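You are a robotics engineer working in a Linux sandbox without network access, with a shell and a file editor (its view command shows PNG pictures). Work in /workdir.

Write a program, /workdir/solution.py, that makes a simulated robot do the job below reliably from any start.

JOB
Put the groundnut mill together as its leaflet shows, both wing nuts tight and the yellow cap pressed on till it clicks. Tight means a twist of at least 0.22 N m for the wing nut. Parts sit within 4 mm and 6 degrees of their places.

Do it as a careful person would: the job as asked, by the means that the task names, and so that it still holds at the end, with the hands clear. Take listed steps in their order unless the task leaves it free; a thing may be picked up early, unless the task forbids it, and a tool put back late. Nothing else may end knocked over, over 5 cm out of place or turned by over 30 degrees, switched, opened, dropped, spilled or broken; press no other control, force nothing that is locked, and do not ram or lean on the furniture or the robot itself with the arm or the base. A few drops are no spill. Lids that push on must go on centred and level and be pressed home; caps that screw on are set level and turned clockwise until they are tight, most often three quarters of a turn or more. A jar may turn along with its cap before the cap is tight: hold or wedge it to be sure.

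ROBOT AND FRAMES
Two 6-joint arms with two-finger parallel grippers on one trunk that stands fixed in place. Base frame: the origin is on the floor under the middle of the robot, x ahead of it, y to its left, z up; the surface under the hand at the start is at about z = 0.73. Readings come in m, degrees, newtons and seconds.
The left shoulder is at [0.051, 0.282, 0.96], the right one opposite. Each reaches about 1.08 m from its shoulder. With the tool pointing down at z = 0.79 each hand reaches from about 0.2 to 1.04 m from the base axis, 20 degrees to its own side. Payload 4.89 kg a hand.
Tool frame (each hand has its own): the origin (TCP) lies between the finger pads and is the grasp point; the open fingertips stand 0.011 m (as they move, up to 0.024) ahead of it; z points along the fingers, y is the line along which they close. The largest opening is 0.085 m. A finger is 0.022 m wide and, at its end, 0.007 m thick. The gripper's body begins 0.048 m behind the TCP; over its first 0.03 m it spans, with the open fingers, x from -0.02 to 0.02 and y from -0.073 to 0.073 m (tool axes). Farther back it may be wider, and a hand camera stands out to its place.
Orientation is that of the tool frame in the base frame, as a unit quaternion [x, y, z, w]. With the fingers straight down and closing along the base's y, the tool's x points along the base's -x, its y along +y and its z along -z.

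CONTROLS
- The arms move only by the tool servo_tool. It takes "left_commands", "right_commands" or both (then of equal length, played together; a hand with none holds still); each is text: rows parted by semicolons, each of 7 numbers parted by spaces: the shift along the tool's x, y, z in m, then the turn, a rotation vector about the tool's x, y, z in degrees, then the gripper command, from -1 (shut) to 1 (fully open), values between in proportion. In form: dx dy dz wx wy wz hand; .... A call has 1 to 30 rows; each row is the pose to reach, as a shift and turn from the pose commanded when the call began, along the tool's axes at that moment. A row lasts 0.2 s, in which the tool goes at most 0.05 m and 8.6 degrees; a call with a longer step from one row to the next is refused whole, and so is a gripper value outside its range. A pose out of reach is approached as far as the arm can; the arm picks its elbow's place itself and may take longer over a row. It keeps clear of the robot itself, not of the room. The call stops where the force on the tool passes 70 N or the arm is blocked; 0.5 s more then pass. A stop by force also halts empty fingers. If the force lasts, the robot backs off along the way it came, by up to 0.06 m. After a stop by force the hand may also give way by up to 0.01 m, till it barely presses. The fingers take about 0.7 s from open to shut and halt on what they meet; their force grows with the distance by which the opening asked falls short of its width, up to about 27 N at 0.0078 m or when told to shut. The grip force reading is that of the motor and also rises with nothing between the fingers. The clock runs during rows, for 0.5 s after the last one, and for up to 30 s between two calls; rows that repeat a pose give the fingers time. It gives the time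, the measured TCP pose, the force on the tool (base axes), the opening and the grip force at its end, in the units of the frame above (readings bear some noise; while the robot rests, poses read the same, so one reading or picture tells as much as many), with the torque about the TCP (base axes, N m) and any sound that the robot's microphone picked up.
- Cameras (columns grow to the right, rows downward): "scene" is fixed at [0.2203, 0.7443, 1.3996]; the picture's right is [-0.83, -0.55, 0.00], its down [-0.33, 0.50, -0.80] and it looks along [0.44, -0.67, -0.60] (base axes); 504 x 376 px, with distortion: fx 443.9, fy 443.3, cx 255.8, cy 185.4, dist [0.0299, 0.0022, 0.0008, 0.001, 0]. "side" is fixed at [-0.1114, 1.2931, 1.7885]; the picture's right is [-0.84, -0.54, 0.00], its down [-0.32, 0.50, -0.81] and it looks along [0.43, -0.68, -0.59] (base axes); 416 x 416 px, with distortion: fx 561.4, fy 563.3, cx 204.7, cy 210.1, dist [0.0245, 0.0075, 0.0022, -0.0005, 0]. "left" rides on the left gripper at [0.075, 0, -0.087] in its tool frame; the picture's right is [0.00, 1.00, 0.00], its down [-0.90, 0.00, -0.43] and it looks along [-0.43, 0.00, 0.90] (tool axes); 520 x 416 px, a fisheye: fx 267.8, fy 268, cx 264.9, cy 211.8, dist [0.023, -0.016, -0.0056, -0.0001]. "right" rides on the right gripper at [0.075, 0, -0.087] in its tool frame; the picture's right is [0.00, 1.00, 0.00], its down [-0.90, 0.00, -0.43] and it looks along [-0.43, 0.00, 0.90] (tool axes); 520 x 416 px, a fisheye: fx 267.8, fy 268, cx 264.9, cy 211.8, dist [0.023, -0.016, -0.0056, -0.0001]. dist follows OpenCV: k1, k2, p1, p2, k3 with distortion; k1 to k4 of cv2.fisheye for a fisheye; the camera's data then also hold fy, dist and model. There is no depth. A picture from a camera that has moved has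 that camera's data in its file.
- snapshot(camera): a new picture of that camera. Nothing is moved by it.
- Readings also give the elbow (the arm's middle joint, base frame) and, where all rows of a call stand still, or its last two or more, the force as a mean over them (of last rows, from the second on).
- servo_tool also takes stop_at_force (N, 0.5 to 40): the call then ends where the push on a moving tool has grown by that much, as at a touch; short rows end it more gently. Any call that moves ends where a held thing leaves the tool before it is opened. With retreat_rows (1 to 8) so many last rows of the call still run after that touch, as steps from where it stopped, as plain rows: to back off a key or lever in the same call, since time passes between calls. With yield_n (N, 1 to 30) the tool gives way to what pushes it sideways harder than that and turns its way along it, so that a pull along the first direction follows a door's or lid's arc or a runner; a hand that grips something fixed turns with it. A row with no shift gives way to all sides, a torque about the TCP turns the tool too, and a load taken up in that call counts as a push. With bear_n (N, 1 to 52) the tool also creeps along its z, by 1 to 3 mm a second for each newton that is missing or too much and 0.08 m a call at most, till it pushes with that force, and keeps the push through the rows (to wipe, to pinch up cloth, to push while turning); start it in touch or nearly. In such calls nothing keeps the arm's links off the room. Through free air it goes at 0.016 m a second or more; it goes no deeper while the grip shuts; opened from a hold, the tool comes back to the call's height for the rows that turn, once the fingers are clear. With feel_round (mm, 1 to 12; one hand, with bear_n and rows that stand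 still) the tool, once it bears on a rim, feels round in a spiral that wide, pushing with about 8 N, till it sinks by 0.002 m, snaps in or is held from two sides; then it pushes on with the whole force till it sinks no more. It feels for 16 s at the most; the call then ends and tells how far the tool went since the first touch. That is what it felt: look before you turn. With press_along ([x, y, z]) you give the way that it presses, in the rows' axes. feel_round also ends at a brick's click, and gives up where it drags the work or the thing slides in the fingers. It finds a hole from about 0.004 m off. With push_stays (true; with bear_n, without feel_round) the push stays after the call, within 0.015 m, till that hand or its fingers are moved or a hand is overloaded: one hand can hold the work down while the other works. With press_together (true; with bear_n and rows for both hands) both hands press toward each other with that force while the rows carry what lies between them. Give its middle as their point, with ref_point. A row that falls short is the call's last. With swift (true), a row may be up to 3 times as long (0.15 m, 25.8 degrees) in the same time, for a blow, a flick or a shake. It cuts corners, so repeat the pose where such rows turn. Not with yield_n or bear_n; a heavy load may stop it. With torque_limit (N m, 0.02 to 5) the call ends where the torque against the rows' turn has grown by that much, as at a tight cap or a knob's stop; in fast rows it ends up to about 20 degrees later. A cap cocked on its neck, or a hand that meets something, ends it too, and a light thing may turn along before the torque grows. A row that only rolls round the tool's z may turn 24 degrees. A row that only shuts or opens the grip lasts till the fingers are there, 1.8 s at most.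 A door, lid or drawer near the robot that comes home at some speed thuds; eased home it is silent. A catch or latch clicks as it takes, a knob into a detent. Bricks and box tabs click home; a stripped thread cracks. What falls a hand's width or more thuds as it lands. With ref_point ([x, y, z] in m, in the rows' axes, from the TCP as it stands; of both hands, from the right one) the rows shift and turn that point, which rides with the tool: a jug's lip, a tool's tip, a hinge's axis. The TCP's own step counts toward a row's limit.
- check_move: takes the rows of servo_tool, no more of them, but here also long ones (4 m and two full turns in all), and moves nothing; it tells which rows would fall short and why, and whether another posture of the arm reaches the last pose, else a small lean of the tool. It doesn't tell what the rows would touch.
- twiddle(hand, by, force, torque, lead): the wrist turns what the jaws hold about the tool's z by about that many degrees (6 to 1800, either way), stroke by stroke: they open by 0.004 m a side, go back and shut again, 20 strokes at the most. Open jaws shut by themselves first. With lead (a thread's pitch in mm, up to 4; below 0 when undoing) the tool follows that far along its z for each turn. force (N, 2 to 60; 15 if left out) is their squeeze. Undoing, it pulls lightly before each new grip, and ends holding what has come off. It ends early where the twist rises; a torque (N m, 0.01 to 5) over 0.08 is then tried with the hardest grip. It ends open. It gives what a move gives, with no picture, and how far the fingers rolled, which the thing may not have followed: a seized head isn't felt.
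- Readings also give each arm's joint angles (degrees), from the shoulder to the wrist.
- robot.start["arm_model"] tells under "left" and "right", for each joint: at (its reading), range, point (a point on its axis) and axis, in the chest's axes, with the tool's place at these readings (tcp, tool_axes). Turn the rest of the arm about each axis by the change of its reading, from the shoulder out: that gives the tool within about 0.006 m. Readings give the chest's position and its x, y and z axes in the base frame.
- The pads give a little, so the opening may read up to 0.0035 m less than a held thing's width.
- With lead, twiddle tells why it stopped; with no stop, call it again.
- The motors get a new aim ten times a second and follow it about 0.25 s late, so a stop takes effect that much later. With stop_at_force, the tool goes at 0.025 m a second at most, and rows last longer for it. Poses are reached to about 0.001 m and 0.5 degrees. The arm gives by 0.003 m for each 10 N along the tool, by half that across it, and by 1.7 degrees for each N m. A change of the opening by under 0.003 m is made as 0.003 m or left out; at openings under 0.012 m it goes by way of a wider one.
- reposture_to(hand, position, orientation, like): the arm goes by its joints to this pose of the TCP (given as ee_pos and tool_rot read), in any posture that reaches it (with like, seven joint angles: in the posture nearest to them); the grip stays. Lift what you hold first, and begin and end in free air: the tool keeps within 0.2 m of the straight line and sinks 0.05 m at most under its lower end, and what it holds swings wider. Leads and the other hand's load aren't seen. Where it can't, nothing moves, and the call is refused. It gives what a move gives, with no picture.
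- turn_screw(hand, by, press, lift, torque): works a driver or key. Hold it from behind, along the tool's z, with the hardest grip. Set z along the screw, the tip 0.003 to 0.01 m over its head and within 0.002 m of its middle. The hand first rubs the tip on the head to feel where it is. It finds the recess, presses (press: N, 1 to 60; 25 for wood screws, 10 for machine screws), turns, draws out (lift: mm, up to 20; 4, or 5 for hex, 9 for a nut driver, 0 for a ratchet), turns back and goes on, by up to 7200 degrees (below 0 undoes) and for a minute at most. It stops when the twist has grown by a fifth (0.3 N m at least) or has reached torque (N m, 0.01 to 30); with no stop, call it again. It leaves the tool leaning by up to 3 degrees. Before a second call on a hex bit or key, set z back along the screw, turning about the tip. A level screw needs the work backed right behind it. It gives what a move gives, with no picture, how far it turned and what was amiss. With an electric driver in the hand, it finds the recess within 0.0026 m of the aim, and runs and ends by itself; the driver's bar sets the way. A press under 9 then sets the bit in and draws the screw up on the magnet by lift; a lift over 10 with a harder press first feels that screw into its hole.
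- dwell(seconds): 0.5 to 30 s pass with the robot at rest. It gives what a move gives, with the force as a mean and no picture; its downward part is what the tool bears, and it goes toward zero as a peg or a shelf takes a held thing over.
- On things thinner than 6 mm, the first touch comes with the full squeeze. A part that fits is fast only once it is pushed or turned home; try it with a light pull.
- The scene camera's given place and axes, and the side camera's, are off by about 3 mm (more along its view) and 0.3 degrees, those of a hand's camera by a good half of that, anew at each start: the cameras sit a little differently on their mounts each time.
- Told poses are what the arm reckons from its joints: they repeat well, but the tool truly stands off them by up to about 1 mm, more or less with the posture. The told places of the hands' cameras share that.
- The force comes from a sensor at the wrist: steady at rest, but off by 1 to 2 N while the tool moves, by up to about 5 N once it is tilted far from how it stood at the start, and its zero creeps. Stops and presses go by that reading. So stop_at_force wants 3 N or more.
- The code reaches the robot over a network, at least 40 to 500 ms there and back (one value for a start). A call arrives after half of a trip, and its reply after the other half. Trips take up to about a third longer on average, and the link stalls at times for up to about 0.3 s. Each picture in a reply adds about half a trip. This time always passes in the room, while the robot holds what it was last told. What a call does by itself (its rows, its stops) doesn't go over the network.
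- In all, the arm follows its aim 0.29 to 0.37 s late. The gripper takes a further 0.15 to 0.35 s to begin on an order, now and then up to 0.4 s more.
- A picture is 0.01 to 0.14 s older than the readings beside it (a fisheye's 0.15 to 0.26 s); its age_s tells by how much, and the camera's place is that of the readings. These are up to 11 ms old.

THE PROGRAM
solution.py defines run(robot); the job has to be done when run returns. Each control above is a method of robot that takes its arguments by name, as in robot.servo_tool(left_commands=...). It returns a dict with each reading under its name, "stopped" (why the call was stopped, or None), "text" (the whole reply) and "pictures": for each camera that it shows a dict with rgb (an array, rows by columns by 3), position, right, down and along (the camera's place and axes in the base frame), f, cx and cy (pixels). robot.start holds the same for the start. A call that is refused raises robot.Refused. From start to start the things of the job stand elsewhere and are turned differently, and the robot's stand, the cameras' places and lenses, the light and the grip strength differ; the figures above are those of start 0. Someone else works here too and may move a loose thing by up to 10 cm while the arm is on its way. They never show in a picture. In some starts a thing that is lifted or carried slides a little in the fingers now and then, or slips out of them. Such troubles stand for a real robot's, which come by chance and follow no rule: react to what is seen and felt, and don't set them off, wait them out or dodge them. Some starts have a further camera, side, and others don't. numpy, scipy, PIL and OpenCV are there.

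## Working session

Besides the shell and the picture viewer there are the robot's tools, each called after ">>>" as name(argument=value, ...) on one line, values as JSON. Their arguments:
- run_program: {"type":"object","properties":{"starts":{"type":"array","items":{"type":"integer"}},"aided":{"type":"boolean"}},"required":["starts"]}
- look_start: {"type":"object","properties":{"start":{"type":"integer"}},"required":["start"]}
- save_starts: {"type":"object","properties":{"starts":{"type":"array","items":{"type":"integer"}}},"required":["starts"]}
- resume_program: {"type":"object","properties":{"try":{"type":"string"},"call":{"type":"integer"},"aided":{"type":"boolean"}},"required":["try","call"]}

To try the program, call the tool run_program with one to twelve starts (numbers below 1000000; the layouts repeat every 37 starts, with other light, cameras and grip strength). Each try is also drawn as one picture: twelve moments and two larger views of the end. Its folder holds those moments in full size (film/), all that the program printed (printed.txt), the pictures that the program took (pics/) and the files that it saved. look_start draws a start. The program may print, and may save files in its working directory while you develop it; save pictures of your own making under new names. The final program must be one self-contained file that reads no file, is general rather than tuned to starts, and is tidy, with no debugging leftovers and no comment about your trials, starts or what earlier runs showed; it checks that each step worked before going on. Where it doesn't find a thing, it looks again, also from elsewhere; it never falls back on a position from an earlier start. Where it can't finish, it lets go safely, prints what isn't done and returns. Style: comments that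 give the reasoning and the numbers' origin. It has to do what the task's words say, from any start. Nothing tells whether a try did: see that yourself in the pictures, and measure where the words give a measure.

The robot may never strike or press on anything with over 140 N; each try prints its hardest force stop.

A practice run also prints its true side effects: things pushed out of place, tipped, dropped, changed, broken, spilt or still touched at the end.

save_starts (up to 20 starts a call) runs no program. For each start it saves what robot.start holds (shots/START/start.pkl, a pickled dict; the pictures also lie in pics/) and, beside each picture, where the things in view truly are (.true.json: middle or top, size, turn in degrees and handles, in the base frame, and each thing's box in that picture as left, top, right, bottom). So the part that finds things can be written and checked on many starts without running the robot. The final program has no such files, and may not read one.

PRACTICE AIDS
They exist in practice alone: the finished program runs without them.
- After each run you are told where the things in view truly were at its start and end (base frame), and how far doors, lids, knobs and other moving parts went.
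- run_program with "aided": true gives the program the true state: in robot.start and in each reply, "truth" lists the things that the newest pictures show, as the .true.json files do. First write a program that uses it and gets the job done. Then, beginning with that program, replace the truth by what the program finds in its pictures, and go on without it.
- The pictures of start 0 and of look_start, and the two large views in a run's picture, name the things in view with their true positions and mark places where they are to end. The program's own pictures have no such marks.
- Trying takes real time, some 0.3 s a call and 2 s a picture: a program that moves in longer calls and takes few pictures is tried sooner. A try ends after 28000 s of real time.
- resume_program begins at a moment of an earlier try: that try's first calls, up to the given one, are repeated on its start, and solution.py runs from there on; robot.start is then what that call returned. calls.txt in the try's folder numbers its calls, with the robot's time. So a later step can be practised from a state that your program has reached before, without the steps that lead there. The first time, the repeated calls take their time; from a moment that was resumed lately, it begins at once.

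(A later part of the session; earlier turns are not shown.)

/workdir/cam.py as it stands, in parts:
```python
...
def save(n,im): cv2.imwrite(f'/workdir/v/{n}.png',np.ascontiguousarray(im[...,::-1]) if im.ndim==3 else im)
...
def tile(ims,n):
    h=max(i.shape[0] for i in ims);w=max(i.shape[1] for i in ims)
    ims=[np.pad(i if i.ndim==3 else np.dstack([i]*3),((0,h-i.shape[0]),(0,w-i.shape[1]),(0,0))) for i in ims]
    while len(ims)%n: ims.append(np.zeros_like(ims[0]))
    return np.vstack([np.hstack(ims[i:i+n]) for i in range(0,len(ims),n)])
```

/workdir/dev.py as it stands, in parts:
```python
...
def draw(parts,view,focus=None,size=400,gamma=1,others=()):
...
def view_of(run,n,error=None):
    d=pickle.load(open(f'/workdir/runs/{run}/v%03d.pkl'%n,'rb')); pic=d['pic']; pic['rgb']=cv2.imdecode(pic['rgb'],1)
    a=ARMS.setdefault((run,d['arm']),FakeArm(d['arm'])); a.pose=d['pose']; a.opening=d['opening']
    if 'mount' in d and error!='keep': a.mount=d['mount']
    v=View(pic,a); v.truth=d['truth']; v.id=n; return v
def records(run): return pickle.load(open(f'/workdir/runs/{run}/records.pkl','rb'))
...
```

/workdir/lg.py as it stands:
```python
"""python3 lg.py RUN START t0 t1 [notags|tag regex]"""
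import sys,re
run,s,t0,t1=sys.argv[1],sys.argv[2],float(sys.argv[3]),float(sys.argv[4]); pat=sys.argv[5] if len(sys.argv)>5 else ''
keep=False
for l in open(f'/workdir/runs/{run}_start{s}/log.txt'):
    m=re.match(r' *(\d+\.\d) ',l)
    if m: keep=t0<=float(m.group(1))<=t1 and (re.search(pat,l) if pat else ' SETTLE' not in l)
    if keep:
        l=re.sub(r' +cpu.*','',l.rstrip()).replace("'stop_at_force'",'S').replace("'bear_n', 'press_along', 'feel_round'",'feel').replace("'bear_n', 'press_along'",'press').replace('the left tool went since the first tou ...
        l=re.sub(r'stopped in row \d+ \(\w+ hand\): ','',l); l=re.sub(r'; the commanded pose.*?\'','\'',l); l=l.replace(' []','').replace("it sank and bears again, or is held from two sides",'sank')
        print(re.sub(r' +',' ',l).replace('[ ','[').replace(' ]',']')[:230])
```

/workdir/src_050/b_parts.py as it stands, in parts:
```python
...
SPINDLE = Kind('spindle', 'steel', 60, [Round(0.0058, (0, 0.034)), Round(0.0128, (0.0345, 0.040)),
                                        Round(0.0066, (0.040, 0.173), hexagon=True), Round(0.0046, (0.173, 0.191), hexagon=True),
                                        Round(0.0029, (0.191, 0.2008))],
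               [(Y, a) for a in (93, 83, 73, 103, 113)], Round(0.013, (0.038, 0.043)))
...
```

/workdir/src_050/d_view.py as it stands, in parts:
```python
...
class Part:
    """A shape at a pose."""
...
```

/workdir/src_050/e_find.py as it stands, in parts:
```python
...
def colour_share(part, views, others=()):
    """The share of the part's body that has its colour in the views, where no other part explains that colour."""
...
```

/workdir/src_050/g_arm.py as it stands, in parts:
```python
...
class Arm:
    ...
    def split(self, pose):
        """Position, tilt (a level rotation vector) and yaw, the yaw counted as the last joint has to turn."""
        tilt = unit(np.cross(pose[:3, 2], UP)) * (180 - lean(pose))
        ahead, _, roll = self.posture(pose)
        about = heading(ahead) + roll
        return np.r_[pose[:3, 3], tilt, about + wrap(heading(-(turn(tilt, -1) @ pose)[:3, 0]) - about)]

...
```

>>> run_program(starts=[423,427,421,431,432,433,434,435], aided=true)

```text
start 423: the program ran to its end; ended at 1741 s after 700 calls; force stops 0; side effects: none; picture: runs/050_start423/film.png
truly, at the start (base frame, m): mill base middle [0.848, 0.042, 0.823], turned -82.0 degrees; paste pan middle [0.911, 0.308, 0.747], turned 0.0 degrees; spindle bush middle [0.926, 0.212, 0.748], turned 11.0 degrees; mill spindle middle [0.843, -0.146, 0.843], turned -93.0 degrees; grinding burr middle [0.589, 0.258, 0.737], turned -121.0 degrees; feed worm middle [0.782, 0.208, 0.75], turned 99.0 degrees; post spacer middle [0.549, 0.051, 0.762], turned -87.0 degrees; post spacer middle [0.849, 0.187, 0.762], turned -93.0 degrees; post spacer middle [0.819, -0.248, 0.739], turned 28.0 degrees; post spacer middle [0.719, 0.066, 0.774], turned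 -98.0 degrees; grinding plate middle [0.699, 0.076, 0.736], turned -98.0 degrees; mill hopper middle [0.745, 0.325, 0.76], turned 149.0 degrees; mill bridge middle [0.603, 0.054, 0.736], turned -93.0 degrees; mill crank middle [0.599, -0.16, 0.759], turned 63.0 degrees; wing nut middle [0.71, 0.203, 0.739], turned 24.0 degrees; wing nut middle [0.692, -0.081, 0.739], turned 42.0 degrees
truly, at the end (base frame, m): mill base middle [0.848, 0.042, 0.823], turned -82.0 degrees; paste pan middle [0.848, 0.041, 0.761], turned -22.0 degrees; spindle bush middle [0.848, 0.042, 0.767], turned 5.0 degrees; mill spindle middle [0.848, 0.042, 0.852], turned -83.0 degrees; grinding burr middle [0.849, 0.041, 0.799], turned -141.0 degrees; feed worm middle [0.849, 0.042, 0.826], turned 99.0 degrees; post spacer middle [0.839, 0.109, 0.776], turned -67.0 degrees; post spacer middle [0.857, -0.026, 0.853], turned -100.0 degrees; post spacer middle [0.839, 0.109, 0.853], turned 72.0 degrees; post spacer middle [0.857, -0.026, 0.776], turned -111.0 degrees; grinding plate middle [0.848, 0.042, 0.814], turned -82.0 degrees; mill hopper middle [0.848, 0.041, 0.841], turned 126.0 degrees; mill bridge middle [0.849, 0.042, 0.891], turned -82.0 degrees; mill crank middle [0.843, 0.085, 0.952], turned 97.0 degrees; wing nut middle [0.857, -0.026, 0.906], turned -17.0 degrees; wing nut middle [0.839, 0.109, 0.906], turned 23.0 degrees
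The mill is together.

start 427: the program ran to its end; ended at 2093 s after 896 calls; force stops 0; side effects: none; picture: runs/050_start427/film.png
truly, at the start (base frame, m): mill base middle [0.855, 0.052, 0.823], turned -97.0 degrees; paste pan middle [0.943, 0.249, 0.747], turned 94.0 degrees; spindle bush middle [0.84, 0.213, 0.748], turned -125.0 degrees; mill spindle middle [0.883, -0.134, 0.843], turned -95.0 degrees; grinding burr middle [0.621, 0.214, 0.737], turned 121.0 degrees; feed worm middle [0.747, -0.047, 0.75], turned -58.0 degrees; post spacer middle [0.706, 0.087, 0.774], turned 126.0 degrees; post spacer middle [0.895, -0.09, 0.774], turned -27.0 degrees; post spacer middle [1.007, 0.023, 0.762], turned 54.0 degrees; post spacer middle [0.754, -0.099, 0.762], turned 2.0 degrees; grinding plate middle [0.732, 0.075, 0.736], turned -88.0 degrees; mill hopper middle [0.743, 0.337, 0.76], turned 12.0 degrees; mill bridge middle [0.638, 0.024, 0.736], turned 72.0 degrees; mill crank middle [0.705, -0.122, 0.759], turned -90.0 degrees; wing nut middle [0.636, -0.154, 0.739], turned 179.0 degrees; wing nut middle [0.758, -0.154, 0.739], turned -2.0 degrees
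truly, at the end (base frame, m): mill base middle [0.853, 0.054, 0.823], turned -95.0 degrees; paste pan middle [0.853, 0.054, 0.761], turned 98.0 degrees; spindle bush middle [0.853, 0.054, 0.767], turned -120.0 degrees; mill spindle middle [0.883, -0.134, 0.843], turned -95.0 degrees; grinding burr middle [0.621, 0.214, 0.737], turned 121.0 degrees; feed worm middle [0.747, -0.047, 0.75], turned -58.0 degrees; post spacer middle [0.706, 0.087, 0.774], turned 126.0 degrees; post spacer middle [0.895, -0.09, 0.774], turned -27.0 degrees; post spacer middle [1.007, 0.023, 0.762], turned 54.0 degrees; post spacer middle [0.754, -0.099, 0.762], turned 2.0 degrees; grinding plate middle [0.732, 0.075, 0.736], turned -88.0 degrees; mill hopper middle [0.743, 0.337, 0.76], turned 12.0 degrees; mill bridge middle [0.638, 0.024, 0.736], turned 72.0 degrees; mill crank middle [0.705, -0.122, 0.759], turned -90.0 degrees; wing nut middle [0.636, -0.154, 0.739], turned 179.0 degrees; wing nut middle [0.758, -0.154, 0.739], turned -2.0 degrees
Trying again: the pan slipped out of the fingers.
Trying again: the spacer is not where it was.
Trying again: the spacer is not where it was.
Trying again: the pan slipped out of the fingers.
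Trying again: there is no way to put the pan in.
Trying again: the pan slipped out of the fingers.
Trying again: the spindle is not where it was.
Trying again: the spindle is not where it was.
Trying again: the spindle cannot be taken.
Trying again: the spindle cannot be taken.
Trying again: the spindle cannot be taken.
Trying again: there is no way to put the spindle in.
Trying again: the spindle cannot be taken.
Trying again: the spindle cannot be taken.
Not done, because the spindle cannot be taken. Still to mount: spindle, burr, worm, spacer, spacer, plate, hopper, spacer, spacer, bridge, wing nut, wing nut, crank, cap

start 421: the program ran to its end; ended at 1560 s after 644 calls; force stops 0; side effects: none; picture: runs/050_start421/film.png
truly, at the start (base frame, m): mill base middle [0.835, 0.013, 0.823], turned -86.0 degrees; paste pan middle [0.899, 0.213, 0.747], turned -110.0 degrees; spindle bush middle [0.555, 0.15, 0.748], turned 102.0 degrees; mill spindle middle [0.862, -0.184, 0.843], turned -100.0 degrees; grinding burr middle [0.589, 0.231, 0.737], turned -137.0 degrees; feed worm middle [0.773, 0.304, 0.75], turned -131.0 degrees; post spacer middle [0.601, 0.068, 0.774], turned 176.0 degrees; post spacer middle [0.804, 0.135, 0.762], turned 16.0 degrees; post spacer middle [0.68, 0.065, 0.774], turned 130.0 degrees; post spacer middle [0.614, -0.245, 0.762], turned 103.0 degrees; grinding plate middle [0.685, 0.025, 0.736], turned -90.0 degrees; mill hopper middle [0.696, 0.216, 0.76], turned -92.0 degrees; mill bridge middle [0.605, 0.023, 0.736], turned -93.0 degrees; mill crank middle [0.703, -0.118, 0.759], turned -4.0 degrees; wing nut middle [0.957, 0.084, 0.739], turned 113.0 degrees; wing nut middle [0.595, -0.145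, 0.739], turned -180.0 degrees
truly, at the end (base frame, m): mill base middle [0.836, 0.014, 0.823], turned -86.0 degrees; paste pan middle [0.836, 0.014, 0.761], turned -121.0 degrees; spindle bush middle [0.836, 0.013, 0.767], turned 86.0 degrees; mill spindle middle [0.836, 0.013, 0.852], turned -86.0 degrees; grinding burr middle [0.836, 0.013, 0.798], turned -147.0 degrees; feed worm middle [0.836, 0.013, 0.826], turned -147.0 degrees; post spacer middle [0.831, 0.081, 0.776], turned -174.0 degrees; post spacer middle [0.831, 0.081, 0.853], turned 20.0 degrees; post spacer middle [0.84, -0.054, 0.776], turned 120.0 degrees; post spacer middle [0.841, -0.054, 0.853], turned 123.0 degrees; grinding plate middle [0.836, 0.013, 0.814], turned -86.0 degrees; mill hopper middle [0.836, 0.014, 0.841], turned -104.0 degrees; mill bridge middle [0.836, 0.013, 0.891], turned -86.0 degrees; mill crank middle [0.833, 0.056, 0.952], turned 94.0 degrees; wing nut middle [0.831, 0.081, 0.906], turned 79.0 degrees; wing nut middle [0.841, -0.054, 0.906], turned 159.0 degrees
The mill is together.

start 431: the program ran to its end; ended at 1460 s after 606 calls; force stops 0; side effects: none; picture: runs/050_start431/film.png
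truly, at the start (base frame, m): mill base middle [0.742, 0.065, 0.823], turned -86.0 degrees; paste pan middle [0.804, 0.248, 0.747], turned -150.0 degrees; spindle bush middle [0.477, 0.378, 0.748], turned 99.0 degrees; mill spindle middle [0.744, -0.123, 0.843], turned -90.0 degrees; grinding burr middle [0.519, 0.285, 0.737], turned -60.0 degrees; feed worm middle [0.624, 0.226, 0.75], turned -139.0 degrees; post spacer middle [0.668, 0.224, 0.762], turned 172.0 degrees; post spacer middle [0.71, -0.065, 0.774], turned 82.0 degrees; post spacer middle [0.627, 0.017, 0.774], turned 98.0 degrees; post spacer middle [0.596, -0.192, 0.762], turned 39.0 degrees; grinding plate middle [0.619, 0.085, 0.736], turned -87.0 degrees; mill hopper middle [0.652, 0.337, 0.76], turned -90.0 degrees; mill bridge middle [0.535, 0.056, 0.736], turned -99.0 degrees; mill crank middle [0.524, -0.118, 0.759], turned -60.0 degrees; wing nut middle [0.859, 0.053, 0.739], turned -76.0 degrees; wing nut middle [0.906, -0.159, 0.739], turned 149.0 degrees
truly, at the end (base frame, m): mill base middle [0.742, 0.065, 0.823], turned -86.0 degrees; paste pan middle [0.742, 0.064, 0.761], turned -161.0 degrees; spindle bush middle [0.742, 0.065, 0.767], turned 69.0 degrees; mill spindle middle [0.742, 0.065, 0.852], turned -86.0 degrees; grinding burr middle [0.742, 0.065, 0.799], turned -89.0 degrees; feed worm middle [0.742, 0.065, 0.826], turned -152.0 degrees; post spacer middle [0.737, 0.132, 0.853], turned 160.0 degrees; post spacer middle [0.747, -0.003, 0.853], turned 86.0 degrees; post spacer middle [0.747, -0.003, 0.776], turned 103.0 degrees; post spacer middle [0.737, 0.132, 0.776], turned 60.0 degrees; grinding plate middle [0.742, 0.064, 0.814], turned -86.0 degrees; mill hopper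 middle [0.742, 0.064, 0.841], turned -116.0 degrees; mill bridge middle [0.743, 0.065, 0.891], turned -86.0 degrees; mill crank middle [0.745, 0.022, 0.952], turned -86.0 degrees; wing nut middle [0.747, -0.003, 0.906], turned -115.0 degrees; wing nut middle [0.737, 0.132, 0.906], turned 123.0 degrees
The mill is together.

start 432: the program ran to its end; ended at 1803 s after 829 calls; force stops 0; side effects: none; picture: runs/050_start432/film.png
truly, at the start (base frame, m): mill base middle [0.817, 0.064, 0.823], turned -87.0 degrees; paste pan middle [0.879, 0.336, 0.747], turned -82.0 degrees; spindle bush middle [0.714, 0.204, 0.748], turned -77.0 degrees; mill spindle middle [0.838, -0.122, 0.843], turned -75.0 degrees; grinding burr middle [0.89, 0.214, 0.737], turned -164.0 degrees; feed worm middle [0.662, 0.206, 0.75], turned 94.0 degrees; post spacer middle [0.654, -0.034, 0.762], turned -110.0 degrees; post spacer middle [0.973, -0.077, 0.762], turned -78.0 degrees; post spacer middle [0.727, 0.144, 0.739], turned 128.0 degrees; post spacer middle [0.972, 0.061, 0.762], turned 165.0 degrees; grinding plate middle [0.682, 0.079, 0.736], turned -84.0 degrees; mill hopper middle [0.653, 0.306, 0.76], turned 146.0 degrees; mill bridge middle [0.597, 0.085, 0.736], turned -86.0 degrees; mill crank middle [0.712, -0.108, 0.759], turned -91.0 degrees; wing nut middle [0.921, 0.104, 0.739], turned 56.0 degrees; wing nut middle [0.582, -0.06, 0.739], turned -176.0 degrees
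truly, at the end (base frame, m): mill base middle [0.816, 0.064, 0.823], turned -87.0 degrees; paste pan middle [0.816, 0.064, 0.761], turned -97.0 degrees; spindle bush middle [0.816, 0.064, 0.767], turned -94.0 degrees; mill spindle middle [0.816, 0.064, 0.852], turned -28.0 degrees; grinding burr middle [0.816, 0.064, 0.799], turned 152.0 degrees; feed worm middle [0.816, 0.064, 0.826], turned 94.0 degrees; post spacer middle [0.813, 0.132, 0.776], turned -91.0 degrees; post spacer middle [0.813, 0.132, 0.853], turned -60.0 degrees; post spacer middle [0.819, -0.004, 0.776], turned -42.0 degrees; post spacer middle [0.819, -0.004, 0.853], turned 147.0 degrees; grinding plate middle [0.816, 0.064, 0.814], turned -87.0 degrees; mill hopper middle [0.816, 0.064, 0.841], turned 131.0 degrees; mill bridge middle [0.816, 0.064, 0.891], turned -87.0 degrees; mill crank middle [0.818, 0.021, 0.952], turned -87.0 degrees; wing nut middle [0.813, 0.132, 0.906], turned 11.0 degrees; wing nut middle [0.819, -0.004, 0.906], turned 168.0 degrees
Trying again: the pan slipped out of the fingers.
Trying again: the pan is not where it was.
Trying again: the bridge slipped out of the fingers.
The mill is together.

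start 433: the program ran to its end; ended at 1518 s after 632 calls; force stops 0; side effects: none; picture: runs/050_start433/film.png
truly, at the start (base frame, m): mill base middle [0.847, 0.09, 0.823], turned -87.0 degrees; paste pan middle [0.909, 0.277, 0.747], turned 32.0 degrees; spindle bush middle [0.955, 0.116, 0.748], turned 52.0 degrees; mill spindle middle [0.864, -0.081, 0.843], turned -87.0 degrees; grinding burr middle [0.631, 0.341, 0.737], turned 23.0 degrees; feed worm middle [0.575, 0.477, 0.75], turned 151.0 degrees; post spacer middle [0.73, 0.211, 0.762], turned 127.0 degrees; post spacer middle [0.644, 0.069, 0.762], turned 115.0 degrees; post spacer middle [0.716, -0.164, 0.762], turned -65.0 degrees; post spacer middle [0.766, -0.105, 0.762], turned -158.0 degrees; grinding plate middle [0.698, 0.161, 0.736], turned -79.0 degrees; mill hopper middle [0.746, 0.311, 0.76], turned -90.0 degrees; mill bridge middle [0.583, 0.147, 0.736], turned 94.0 degrees; mill crank middle [0.593, -0.175, 0.759], turned 142.0 degrees; wing nut middle [0.687, -0.006, 0.739], turned 148.0 degrees; wing nut middle [0.996, -0.116, 0.739], turned 163.0 degrees
truly, at the end (base frame, m): mill base middle [0.847, 0.09, 0.823], turned -87.0 degrees; paste pan middle [0.848, 0.09, 0.761], turned 19.0 degrees; spindle bush middle [0.847, 0.09, 0.767], turned 54.0 degrees; mill spindle middle [0.847, 0.09, 0.852], turned -86.0 degrees; grinding burr middle [0.847, 0.09, 0.799], turned -28.0 degrees; feed worm middle [0.847, 0.09, 0.826], turned 93.0 degrees; post spacer middle [0.85, 0.022, 0.776], turned 124.0 degrees; post spacer middle [0.851, 0.022, 0.853], turned 118.0 degrees; post spacer middle [0.844, 0.158, 0.853], turned -48.0 degrees; post spacer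 middle [0.844, 0.158, 0.776], turned -154.0 degrees; grinding plate middle [0.848, 0.09, 0.814], turned -87.0 degrees; mill hopper middle [0.847, 0.09, 0.841], turned -103.0 degrees; mill bridge middle [0.847, 0.09, 0.891], turned 93.0 degrees; mill crank middle [0.844, 0.134, 0.952], turned 94.0 degrees; wing nut middle [0.85, 0.022, 0.906], turned 125.0 degrees; wing nut middle [0.844, 0.158, 0.906], turned 167.0 degrees
The mill is together.

start 434: the program ran to its end; ended at 1452 s after 575 calls; force stops 0; side effects: none; picture: runs/050_start434/film.png
truly, at the start (base frame, m): mill base middle [0.769, 0.192, 0.823], turned -87.0 degrees; paste pan middle [0.784, 0.354, 0.747], turned 89.0 degrees; spindle bush middle [0.496, 0.358, 0.748], turned 52.0 degrees; mill spindle middle [0.741, -0.016, 0.843], turned -65.0 degrees; grinding burr middle [0.555, 0.445, 0.737], turned 161.0 degrees; feed worm middle [0.672, 0.293, 0.75], turned -145.0 degrees; post spacer middle [0.829, -0.035, 0.762], turned 4.0 degrees; post spacer middle [0.904, 0.0, 0.762], turned -99.0 degrees; post spacer middle [0.791, 0.013, 0.774], turned -116.0 degrees; post spacer middle [0.862, 0.204, 0.762], turned 77.0 degrees; grinding plate middle [0.646, 0.173, 0.736], turned -96.0 degrees; mill hopper middle [0.666, 0.445, 0.76], turned -86.0 degrees; mill bridge middle [0.554, 0.084, 0.736], turned -92.0 degrees; mill crank middle [0.61, 0.014, 0.759], turned -99.0 degrees; wing nut middle [0.544, -0.103, 0.739], turned 3.0 degrees; wing nut middle [0.541, -0.04, 0.739], turned 93.0 degrees
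truly, at the end (base frame, m): mill base middle [0.769, 0.192, 0.823], turned -87.0 degrees; paste pan middle [0.77, 0.192, 0.761], turned 76.0 degrees; spindle bush middle [0.769, 0.192, 0.767], turned 34.0 degrees; mill spindle middle [0.769, 0.191, 0.852], turned -26.0 degrees; grinding burr middle [0.769, 0.192, 0.799], turned 93.0 degrees; feed worm middle [0.769, 0.192, 0.826], turned -147.0 degrees; post spacer middle [0.772, 0.124, 0.853], turned 7.0 degrees; post spacer middle [0.765, 0.26, 0.853], turned -96.0 degrees; post spacer middle [0.772, 0.124, 0.776], turned -100.0 degrees; post spacer middle [0.766, 0.26, 0.776], turned 87.0 degrees; grinding plate middle [0.769, 0.192, 0.814], turned -87.0 degrees; mill hopper middle [0.77, 0.192, 0.841], turned -114.0 degrees; mill bridge middle [0.769, 0.192, 0.891], turned -87.0 degrees; mill crank middle [0.771, 0.148, 0.952], turned -86.0 degrees; wing nut middle [0.766, 0.26, 0.906], turned 0.0 degrees; wing nut middle [0.772, 0.124, 0.906], turned 65.0 degrees
The mill is together.

start 435: the program ran to its end; ended at 1368 s after 591 calls; force stops 0; side effects: none; picture: runs/050_start435/film.png
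truly, at the start (base frame, m): mill base middle [0.745, 0.154, 0.823], turned -153.0 degrees; paste pan middle [0.783, 0.335, 0.747], turned 1.0 degrees; spindle bush middle [0.566, 0.266, 0.748], turned -125.0 degrees; mill spindle middle [0.743, -0.03, 0.843], turned -79.0 degrees; grinding burr middle [0.521, 0.356, 0.737], turned -22.0 degrees; feed worm middle [0.453, 0.027, 0.75], turned -135.0 degrees; post spacer middle [0.844, -0.035, 0.762], turned -172.0 degrees; post spacer middle [0.587, 0.095, 0.774], turned 153.0 degrees; post spacer middle [0.479, -0.143, 0.762], turned -50.0 degrees; post spacer middle [0.488, -0.09, 0.762], turned -124.0 degrees; grinding plate middle [0.585, 0.125, 0.736], turned -90.0 degrees; mill hopper middle [0.659, 0.38, 0.76], turned 109.0 degrees; mill bridge middle [0.509, 0.141, 0.736], turned -91.0 degrees; mill crank middle [0.534, -0.102, 0.759], turned -85.0 degrees; wing nut middle [0.613, -0.092, 0.739], turned 146.0 degrees; wing nut middle [0.446, -0.035, 0.739], turned -79.0 degrees
truly, at the end (base frame, m): mill base middle [0.744, 0.154, 0.823], turned -153.0 degrees; paste pan middle [0.744, 0.153, 0.761], turned -17.0 degrees; spindle bush middle [0.744, 0.153, 0.767], turned -140.0 degrees; mill spindle middle [0.745, 0.154, 0.852], turned -34.0 degrees; grinding burr middle [0.745, 0.153, 0.799], turned -35.0 degrees; feed worm middle [0.745, 0.154, 0.826], turned -95.0 degrees; post spacer middle [0.806, 0.184, 0.853], turned -161.0 degrees; post spacer middle [0.684, 0.123, 0.776], turned 176.0 degrees; post spacer middle [0.683, 0.124, 0.853], turned -23.0 degrees; post spacer middle [0.805, 0.184, 0.776], turned -118.0 degrees; grinding plate middle [0.744, 0.154, 0.814], turned -153.0 degrees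; mill hopper middle [0.745, 0.154, 0.841], turned 93.0 degrees; mill bridge middle [0.745, 0.154, 0.891], turned -153.0 degrees; mill crank middle [0.784, 0.173, 0.952], turned 26.0 degrees; wing nut middle [0.684, 0.123, 0.906], turned 137.0 degrees; wing nut middle [0.805, 0.184, 0.906], turned -77.0 degrees
The mill is together.
```

```bash
cd /workdir; grep -l "leant on" runs/050*/log.txt; python3 lg.py 050 427 0 3000 "PLAN|RETRY|STEP|TOPPLED|REFIT|LOAD" | cut -c1-200 | head -70; grep -A22 FOUND runs/050_start427/log.txt | grep -E "FOUND|^ *(spindle|holder|pan)"
```

```text
 0.0 STEP 0 survey 0 bush
 92.6 STEP 54 advance 0 bush
 92.6 PLAN bush [0.8388 0.2139 0.7477] left cost 0.7/0.7 tilt 0->0 roll 50->54 rise 0.000 goal [0.855 0.0523 0.749]
 145.0 PLAN bush [0.8388 0.2139 0.7477] left cost 0.0/0.0 tilt 0->0 roll 35->39 rise 0.000 goal [0.854 0.0524 0.749]
 152.5 REFIT bush [0.8386 0.2127 0.7477] sup 0.52 moved [-0.2 -1.2 0.] rot [0. 0. 0.] ERR [-1.4 -0.3 -0.3] tilt 0/0.0 [27]
 167.2 LOAD bush [0.8538 0.0519 0.7997] sup 0.47 moved [-0. -0.1 -0.] rot [0. 0. 0.] ERR [-1.2 -0.1 -0.3] tilt 0/0.3 why 0.47 [28]
 193.7 REFIT bush [0.8547 0.0519 0.7667] sup 0.54 moved [0.8 0.1 0.] rot [0. 0. 0.] ERR [-0.3 -0.1 -0.3] tilt 0/0.0 [29, 30]
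 193.7 STEP 84 advance 1 pan
 193.7 PLAN pan [0.942 0.2501 0.7469] left cost 0.4/0.4 tilt 0->0 roll 32->39 rise 0.000 goal [0.8539 0.0518 0.744]
 203.0 REFIT pan [0.9422 0.2487 0.7469] sup 0.58 moved [0.2 -1.4 0.] rot [0. 0. 0.] ERR [-0.8 -0.3 -0.1] tilt 0/0.0 [31]
 218.7 RETRY why the pan slipped out of the fingers
 218.7 STEP 93 recover 1 pan
 307.3 STEP 145 advance 1 pan
 307.3 PLAN spacer [0.8201 0.1386 0.7619] right cost 1.8/4.1 tilt 15->15 roll 2->14 rise 0.000 goal [0.645 -0.1 0.73]
 346.9 REFIT spacer [0.8185 0.1401 0.7619] sup 0.14 moved [-1.6 1.5 0.] rot [0. 0. 0.] ERR [112.5 53.1 -12.1] tilt 0/0.0 [56]
 346.9 RETRY why the spacer is not where it was
 346.9 STEP 148 recover 1 pan
 436.3 STEP 200 advance 1 pan
 436.3 PLAN spacer [0.8257 0.1444 0.7753] left cost 2.0/3.2 tilt 15->15 roll 43->37 rise 0.000 goal [0.75 0.23 0.73]
 473.9 REFIT spacer [0.8153 0.143 0.7753] sup 0.19 moved [-10.4 -1.4 0.] rot [0. 0. 0.] ERR [109.3 56. 1.3] tilt 0/0.0 [81]
 473.9 RETRY why the spacer is not where it was
 473.9 STEP 203 recover 1 pan
 564.1 STEP 255 advance 1 pan
 564.1 PLAN pan [0.8575 0.1284 0.758] left cost 3.9/9.3 tilt 45->45 roll -112->34 rise 0.000 goal [0.81 0.23 0.73]
 613.3 REFIT pan [0.8571 0.126 0.758] sup 0.43 moved [-0.5 -2.3 0.] rot [0. 0. 0.] ERR [-0.9 -2. -3.] tilt 0/0.0 [106]
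 625.6 RETRY why the pan slipped out of the fingers
 625.6 STEP 265 recover 1 pan
 714.1 STEP 317 advance 1 pan
 714.1 RETRY why there is no way to put the pan in
 714.1 STEP 317 recover 1 pan
 829.8 STEP 368 advance 1 pan
 829.8 PLAN pan [0.8563 0.1298 0.7583] left cost 3.7/7.8 tilt 45->45 roll -18->24 rise 0.000 goal [0.8521 0.0543 0.744]
 869.1 REFIT bush [0.8525 0.0541 0.7667] sup 0.58 moved [0.3 0.4 0.] rot [0. 0. 0.] ERR [-0.5 0.1 -0.3] tilt 0/0.0 [155, 156]
 869.1 PLAN pan [0.8563 0.1298 0.7583] left cost 3.2/8.6 tilt 45->45 roll -112->34 rise 0.000 goal [0.81 0.23 0.73]
 876.7 REFIT pan [0.8558 0.1274 0.7583] sup 0.44 moved [-0.5 -2.3 0.] rot [0. 0. 0.] ERR [-1.2 -2.6 -2.7] tilt 0/0.0 [157]
 892.2 RETRY why the pan slipped out of the fingers
 892.2 STEP 382 recover 1 pan
 980.4 STEP 434 advance 1 pan
 980.4 PLAN pan [0.8705 0.1914 0.7469] left cost 1.3/1.3 tilt 0->0 roll -53->-49 rise 0.000 goal [0.853 0.0536 0.744]
1023.5 REFIT bush [0.8529 0.0546 0.7667] sup 0.48 moved [0.2 0.7 0.] rot [0. 0. 0.] ERR [-0.1 0.6 -0.3] tilt 0/0.0 [182, 183]
1023.5 PLAN pan [0.8705 0.1914 0.7469] left cost 0.4/0.4 tilt 0->0 roll 37->41 rise 0.000 goal [0.8524 0.0535 0.744]
1031.2 REFIT pan [0.8707 0.1903 0.7469] sup 0.65 moved [0.2 -1.1 0.] rot [0. 0. 0.] ERR [-1.3 -0.7 -0.1] tilt 0/0.0 [184]
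1047.3 LOAD pan [0.853 0.0548 0.8091] sup 0.57 moved [-0.2 -0. 0.6] rot [-0. -0.1 0.] ERR [-1. -0.2 -0.9] tilt 0/0.4 why 0.57 [185]
1068.9 REFIT bush [0.8529 0.0536 0.7667] sup 0.51 moved [-0.3 -0.7 0.] rot [0. 0. 0.] ERR [-0.1 -0.4 -0.3] tilt 0/0.0 [186, 187]
1068.9 STEP 463 advance 2 spindle
1068.9 PLAN spindle [0.8829 -0.1342 0.8424] right cost 1.7/2.7 tilt 15->15 roll 28->33 rise 0.000 goal [0.8529 0.0536 0.751]
1092.8 REFIT bush [0.8531 0.0535 0.7667] sup 0.49 moved [0.1 -0.5 0.] rot [0. 0. 0.] ERR [0.1 -0.5 -0.3] tilt 0/0.0 [188, 189]
1092.8 PLAN spindle [0.8829 -0.1342 0.8424] right cost 1.0/2.0 tilt 15->15 roll 28->33 rise 0.000 goal [0.8531 0.0535 0.751]
1100.0 REFIT spindle [0.8829 -0.1339 0.8424] sup 0.47 moved [-0.1 0.3 0.] rot [0. 0. 18.7] ERR [-0.1 0.1 -0.6] yaw 1.2 tilt 0/0.0 [190]
1100.0 RETRY why the spindle is not where it was
1100.0 STEP 475 recover 2 spindle
1186.5 STEP 527 advance 2 spindle
1227.1 TOPPLED spindle [1.0516 0.1441 0.7456] sup 0.42 moved [1.9 -32.9 2.9] rot [178. -24.9 -0.1] ERR [168.6 278.1 -97.4] yaw -1.5 tilt 0/98.5 [215, 216]
1227.1 RETRY why the spindle is not where it was
1227.1 STEP 532 recover 2 spindle
1318.0 STEP 584 advance 2 spindle
1370.8 TOPPLED spindle [1.0555 0.185 0.7402] sup 0.48 moved [-1.4 27.5 5.2] rot [2. 0. 0.8] ERR [172.5 319. -102.8] yaw 5.8 tilt 0/93.7 [241, 242]
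1370.8 RETRY why the spindle cannot be taken
1370.8 STEP 593 recover 2 spindle
1463.3 STEP 646 advance 2 spindle
1513.3 TOPPLED spindle [1.0506 0.0909 0.7494] sup 0.39 moved [2.5 -9.2 4.7] rot [179.2 13.7 -0.1] ERR [167.6 224.9 -93.6] yaw 8.5 tilt 0/95.9 [267, 268]
1513.3 RETRY why the spindle cannot be taken
1513.3 STEP 653 recover 2 spindle
1604.0 STEP 705 advance 2 spindle
1655.4 TOPPLED spindle [1.0525 0.0924 0.7462] sup 0.40 moved [-2.2 -11. 9.] rot [179.4 -1.9 -0.] ERR [169.5 226.4 -96.8] yaw 4.5 tilt 0/89.0 [293, 294]
1655.4 RETRY why the spindle cannot be taken
1655.4 STEP 713 recover 2 spindle
1745.6 STEP 765 advance 2 spindle
1797.1 TOPPLED spindle [1.045 0.144 0.7573] sup 0.51 moved [0.7 -10.9 9.] rot [-177.5 17.1 0.1] ERR [162. 278. -85.7] yaw 1.1 tilt 0/95.1 [319, 320]
1797.1 RETRY why there is no way to put the spindle in
  92.6 FOUND 
          pan [0.942  0.2501 0.7469] lean 0 ERR [-1.   1.1 -0.1] tilt 0/0.0
          spindle [ 0.8842 -0.1349  0.8424] lean 0 ERR [ 1.2 -0.9 -0.6] yaw -14.5 tilt 0/0.0
          holder [ 0.8824 -0.1336  0.75  ] lean 0 
 307.3 FOUND 
          pan [0.8575 0.1284 0.758 ] lean 0 ERR [-0.5  0.4 -3. ] tilt 0/0.0
          spindle [ 0.8842 -0.1349  0.8424] lean 0 ERR [ 1.2 -0.9 -0.6] yaw -14.5 tilt 0/0.0
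          holder [ 0.8827 -0.1336  0.75  ] lean 0 
 436.3 FOUND 
          pan [0.8575 0.1284 0.758 ] lean 0 ERR [-0.5  0.4 -3. ] tilt 0/0.0
          spindle [ 0.8832 -0.1346  0.8424] lean 0 ERR [ 0.2 -0.6 -0.6] yaw -14.0 tilt 0/0.0
          holder [ 0.8828 -0.1336  0.75  ] lean 0 
 564.1 FOUND 
          pan [0.8575 0.1284 0.758 ] lean 0 ERR [-0.5  0.4 -3. ] tilt 0/0.0
          spindle [ 0.8832 -0.1346  0.8424] lean 0 ERR [ 0.2 -0.6 -0.6] yaw -14.0 tilt 0/0.0
          holder [ 0.8824 -0.134   0.75  ] lean 0 
 714.1 FOUND 
          pan [0.8563 0.1298 0.7583] lean 0 ERR [-0.7 -0.2 -2.7] tilt 0/0.0
          spindle [ 0.8832 -0.1346  0.8424] lean 0 ERR [ 0.2 -0.6 -0.6] yaw -12.5 tilt 0/0.0
          holder [ 0.8827 -0.1336  0.75  ] lean 0 
 829.8 FOUND 
          pan [0.8563 0.1298 0.7583] lean 0 ERR [-0.7 -0.2 -2.7] tilt 0/0.0
          spindle [ 0.8829 -0.1342  0.8424] lean 0 ERR [-0.1 -0.2 -0.6] yaw -17.6 tilt 0/0.0
          holder [ 0.8825 -0.1339  0.75  ] lean 0 
 980.4 FOUND 
          spindle [ 0.8829 -0.1342  0.8424] lean 0 ERR [-0.1 -0.2 -0.6] yaw -17.6 tilt 0/0.0
          pan [0.8705 0.1914 0.7469] lean 0 ERR [-1.5  0.4 -0.1] tilt 0/0.0
          holder [ 0.8825 -0.1339  0.75  ] lean 0 
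1186.5 FOUND 
          pan [0.8528 0.0539 0.7609] lean 0 ERR [-0.2 -0.1 -0.1] tilt 0/0.0
          spindle [1.0497 0.1771 0.7427] lean 82 ERR [ 166.7  311.1 -100.3] yaw -4.7 tilt 0/81.7
          holder [ 0.8825 -0.1339  0.75  ] lean 0 
1318.0 FOUND 
          pan [0.8526 0.0539 0.7609] lean 0 ERR [-0.4 -0.1 -0.1] tilt 0/0.0
          spindle [1.0569 0.1575 0.735 ] lean 92 ERR [ 173.9  291.5 -108. ] yaw 5.5 tilt 0/91.7
          holder [ 0.8825 -0.1339  0.75  ] lean 0 
1463.3 FOUND 
          pan [0.8534 0.0542 0.7609] lean 0 ERR [ 0.4  0.2 -0.1] tilt 0/0.0
          spindle [1.0481 0.1    0.7447] lean 84 ERR [165.1 234.  -98.3] yaw 10.9 tilt 0/83.8
          holder [ 0.8825 -0.1339  0.75  ] lean 0 
1604.0 FOUND 
          pan [0.8525 0.0536 0.7609] lean 0 ERR [-0.5 -0.4 -0.1] tilt 0/0.0
          spindle [1.0547 0.1034 0.7372] lean 90 ERR [ 171.7  237.4 -105.8] yaw 3.9 tilt 0/90.4
          holder [ 0.8825 -0.1339  0.75  ] lean 0 
1745.6 FOUND 
          pan [0.8529 0.0537 0.7609] lean 0 ERR [-0.1 -0.3 -0.1] tilt 0/0.0
          spindle [1.0443 0.1549 0.7483] lean 83 ERR [161.3 288.9 -94.7] yaw -2.5 tilt 0/83.3
          holder [ 0.8825 -0.1339  0.75  ] lean 0 
1887.6 FOUND 
          pan [0.8522 0.054  0.7609] lean 0 ERR [-0.8  0.  -0.1] tilt 0/0.0
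          spindle [1.0537 0.106  0.7384] lean 90 ERR [ 170.7  240.  -104.6] yaw 7.1 tilt 0/90.0
          holder [ 0.8825 -0.1339  0.75  ] lean 0 
2027.4 FOUND 
          pan [0.853  0.0536 0.7609] lean 0 ERR [-0.  -0.4 -0.1] tilt 0/0.0
          spindle [1.0542 0.1561 0.7383] lean 93 ERR [ 171.2  290.1 -104.7] yaw 6.4 tilt 0/93.0
          holder [ 0.8825 -0.1339  0.75  ] lean 0 
```

View /workdir/runs/050_start427/film.png

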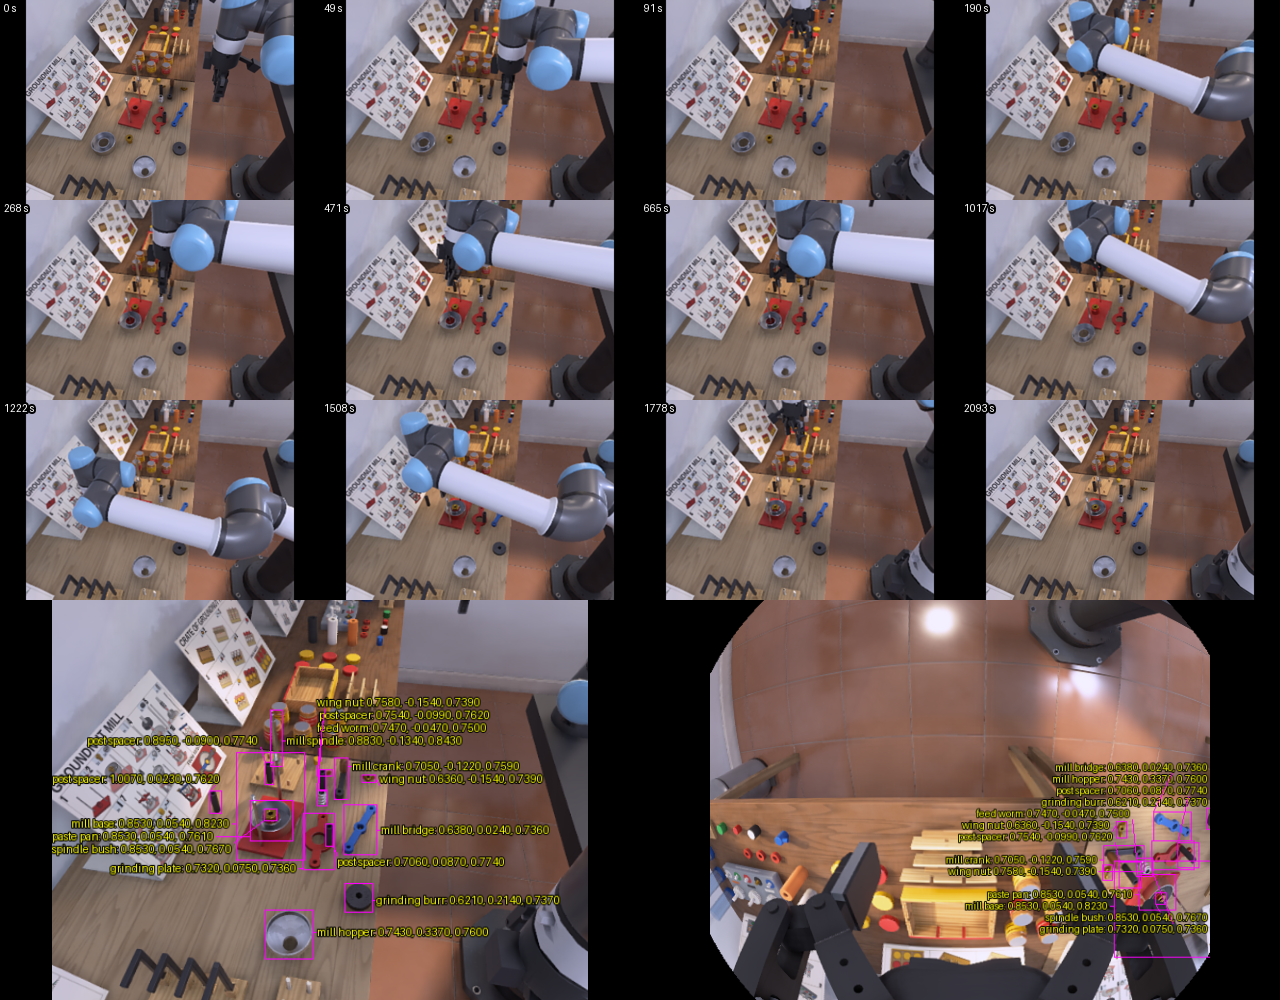

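```bash
cd /workdir && grep -A22 FOUND runs/050_start427/log.txt | grep -E "FOUND|^ *(spacer)" | head -22; cat > t_sp.py <<'E'
from dev import *
import glob
rows=[]
for d in sorted(glob.glob('/workdir/runs/0[45][0-9]*')):
    run=d.split('/')[-1]
    if run[:3] not in('041','043','050'): continue
    for r in records(run):
        if r['part'] and r['part'][0]=='spindle' and r['tag']=='refit' and abs(r['part'][1][2,3]-0.742)<0.004 and r['part'][1][2,2]>0.97:
            V=[view_of(run,i) for i in r['views']]; p=Part(SPINDLE,r['part'][1])
            print(run,r['views'],'sup %.2f col %.2f'%(r['support'],colour_share(p,V)))
v=view_of('050_start427',190); r=[r for r in records('050_start427') if r['views']==[190]][0]; p=Part(SPINDLE,r['part'][1])
save('a',tile([draw([p],v,size=416),cv2.resize(np.ascontiguousarray(v.rgb.clip(0,255).astype(np.uint8)[::-1,::-1]),(416,416))],2))
E
python3 t_sp.py; cat t_reg.py
```

```text
  92.6 FOUND 
          spacer [1.0077 0.0231 0.7619] lean 0 ERR [ 0.7  0.1 -0.1] tilt 0/0.0
          spacer [ 0.7535 -0.0987  0.7619] lean 0 ERR [-0.5  0.3 -0.1] tilt 0/0.0
          spacer [0.7061 0.0876 0.7727] lean 0 ERR [ 0.1  0.6 -1.3] tilt 0/0.0
          spacer [ 0.8964 -0.0899  0.7708] lean 0 ERR [ 1.4  0.1 -3.2] tilt 0/0.0
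 307.3 FOUND 
          spacer [1.0077 0.0231 0.7619] lean 0 ERR [ 0.7  0.1 -0.1] tilt 0/0.0
          spacer [ 0.7535 -0.0987  0.7619] lean 0 ERR [-0.5  0.3 -0.1] tilt 0/0.0
          spacer [0.7061 0.0876 0.7727] lean 0 ERR [ 0.1  0.6 -1.3] tilt 0/0.0
          spacer [0.8201 0.1386 0.7619] lean 0 ERR [114.1  51.6 -12.1] tilt 0/0.0
 436.3 FOUND 
          spacer [1.0077 0.0231 0.7619] lean 0 ERR [ 0.7  0.1 -0.1] tilt 0/0.0
          spacer [ 0.7535 -0.0987  0.7619] lean 0 ERR [-0.5  0.3 -0.1] tilt 0/0.0
          spacer [0.7061 0.0876 0.7727] lean 0 ERR [ 0.1  0.6 -1.3] tilt 0/0.0
          spacer [0.8257 0.1444 0.7753] lean 0 ERR [119.7  57.4   1.3] tilt 0/0.0
 564.1 FOUND 
          spacer [1.0077 0.0231 0.7619] lean 0 ERR [ 0.7  0.1 -0.1] tilt 0/0.0
          spacer [ 0.7535 -0.0987  0.7619] lean 0 ERR [-0.5  0.3 -0.1] tilt 0/0.0
          spacer [0.7061 0.0876 0.7727] lean 0 ERR [ 0.1  0.6 -1.3] tilt 0/0.0
          spacer [ 0.7416 -0.0481  0.7619] lean 0 ERR [-12.4  50.9  -0.1] tilt 0/0.0
 714.1 FOUND 
          spacer [1.0077 0.0231 0.7619] lean 0 ERR [ 0.7  0.1 -0.1] tilt 0/0.0
041_start408 [35] sup 0.40 col 0.40
041_start410 [62] sup 0.42 col 0.34
041_start410 [63] sup 0.38 col 0.35
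041_start411 [37] sup 0.42 col 0.44
041_start413 [37] sup 0.34 col 0.35
041_start413 [38] sup 0.41 col 0.32
041_start416 [37] sup 0.37 col 0.34
041_start416 [38] sup 0.59 col 0.35
041_start419 [35] sup 0.39 col 0.35
041_start420 [35] sup 0.39 col 0.34
041_start422 [35] sup 0.27 col 0.36
043_start423 [37] sup 0.38 col 0.31
043_start423 [64] sup 0.49 col 0.47
043_start424 [62] sup 0.45 col 0.35
043_start425 [35] sup 0.38 col 0.31
043_start426 [35] sup 0.32 col 0.37
043_start428 [37] sup 0.40 col 0.40
043_start429 [64] sup 0.38 col 0.35
043_start430 [37] sup 0.43 col 0.42
043_start430 [38] sup 0.49 col 0.41
050_start421 [39] sup 0.29 col 0.31
050_start423 [37] sup 0.42 col 0.35
050_start427 [190] sup 0.47 col 0.14
050_start431 [37] sup 0.36 col 0.38
050_start432 [91] sup 0.36 col 0.39
050_start433 [37] sup 0.38 col 0.40
050_start433 [38] sup 0.53 col 0.33
050_start434 [35] sup 0.52 col 0.34
050_start435 [37] sup 0.30 col 0.30
"""python3 t_reg.py RUNDIR...: first surveys again, offline"""
from dev import *
import sys
for run in sys.argv[1:]:
    run=run.rstrip('/').split('/')[-1]
    sv=[r for r in records(run) if r['tag']=='survey'][0]
    V=[view_of(run,n,'keep') for n in sv['views']]
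    for name in ('left','right'): calibrate([v for v in V if v.arm.name==name])
    t0=time.process_time()
    S=without_strays(map_surfaces(V)); views=V[::2]
    mill=find_parts([BASE],views,[],S)
    found=find_parts(sorted((s.kind for s in SEATS),key=LARGEST_FIRST.index),views,mill,S)
    TR=all_truth([dict(truth=v.truth) for v in V]); msg=''
    for p in mill+found:
        c=[t for t in TR if KINDS[t['name']] is p.kind]
        e=min([length(p.middle-t['centre']) for t in c],default=0)
        if e>0.004 or p.score[0]<0.45 or (p.score[0]-p.score[1]<0.12 and p.kind not in(NUT,SPACER)): msg+=' %s(e%.0f s%.2f/%.2f)'%(p.kind.name,e*1000,*p.score)
    last=[p for p in found if p.kind is SPACER][-1]
    print(run,len(found),'%.0fs'%(time.process_time()-t0),'lastspacer %.2f/%.2f'%last.score,msg,flush=True)
    ARMS.clear()
```

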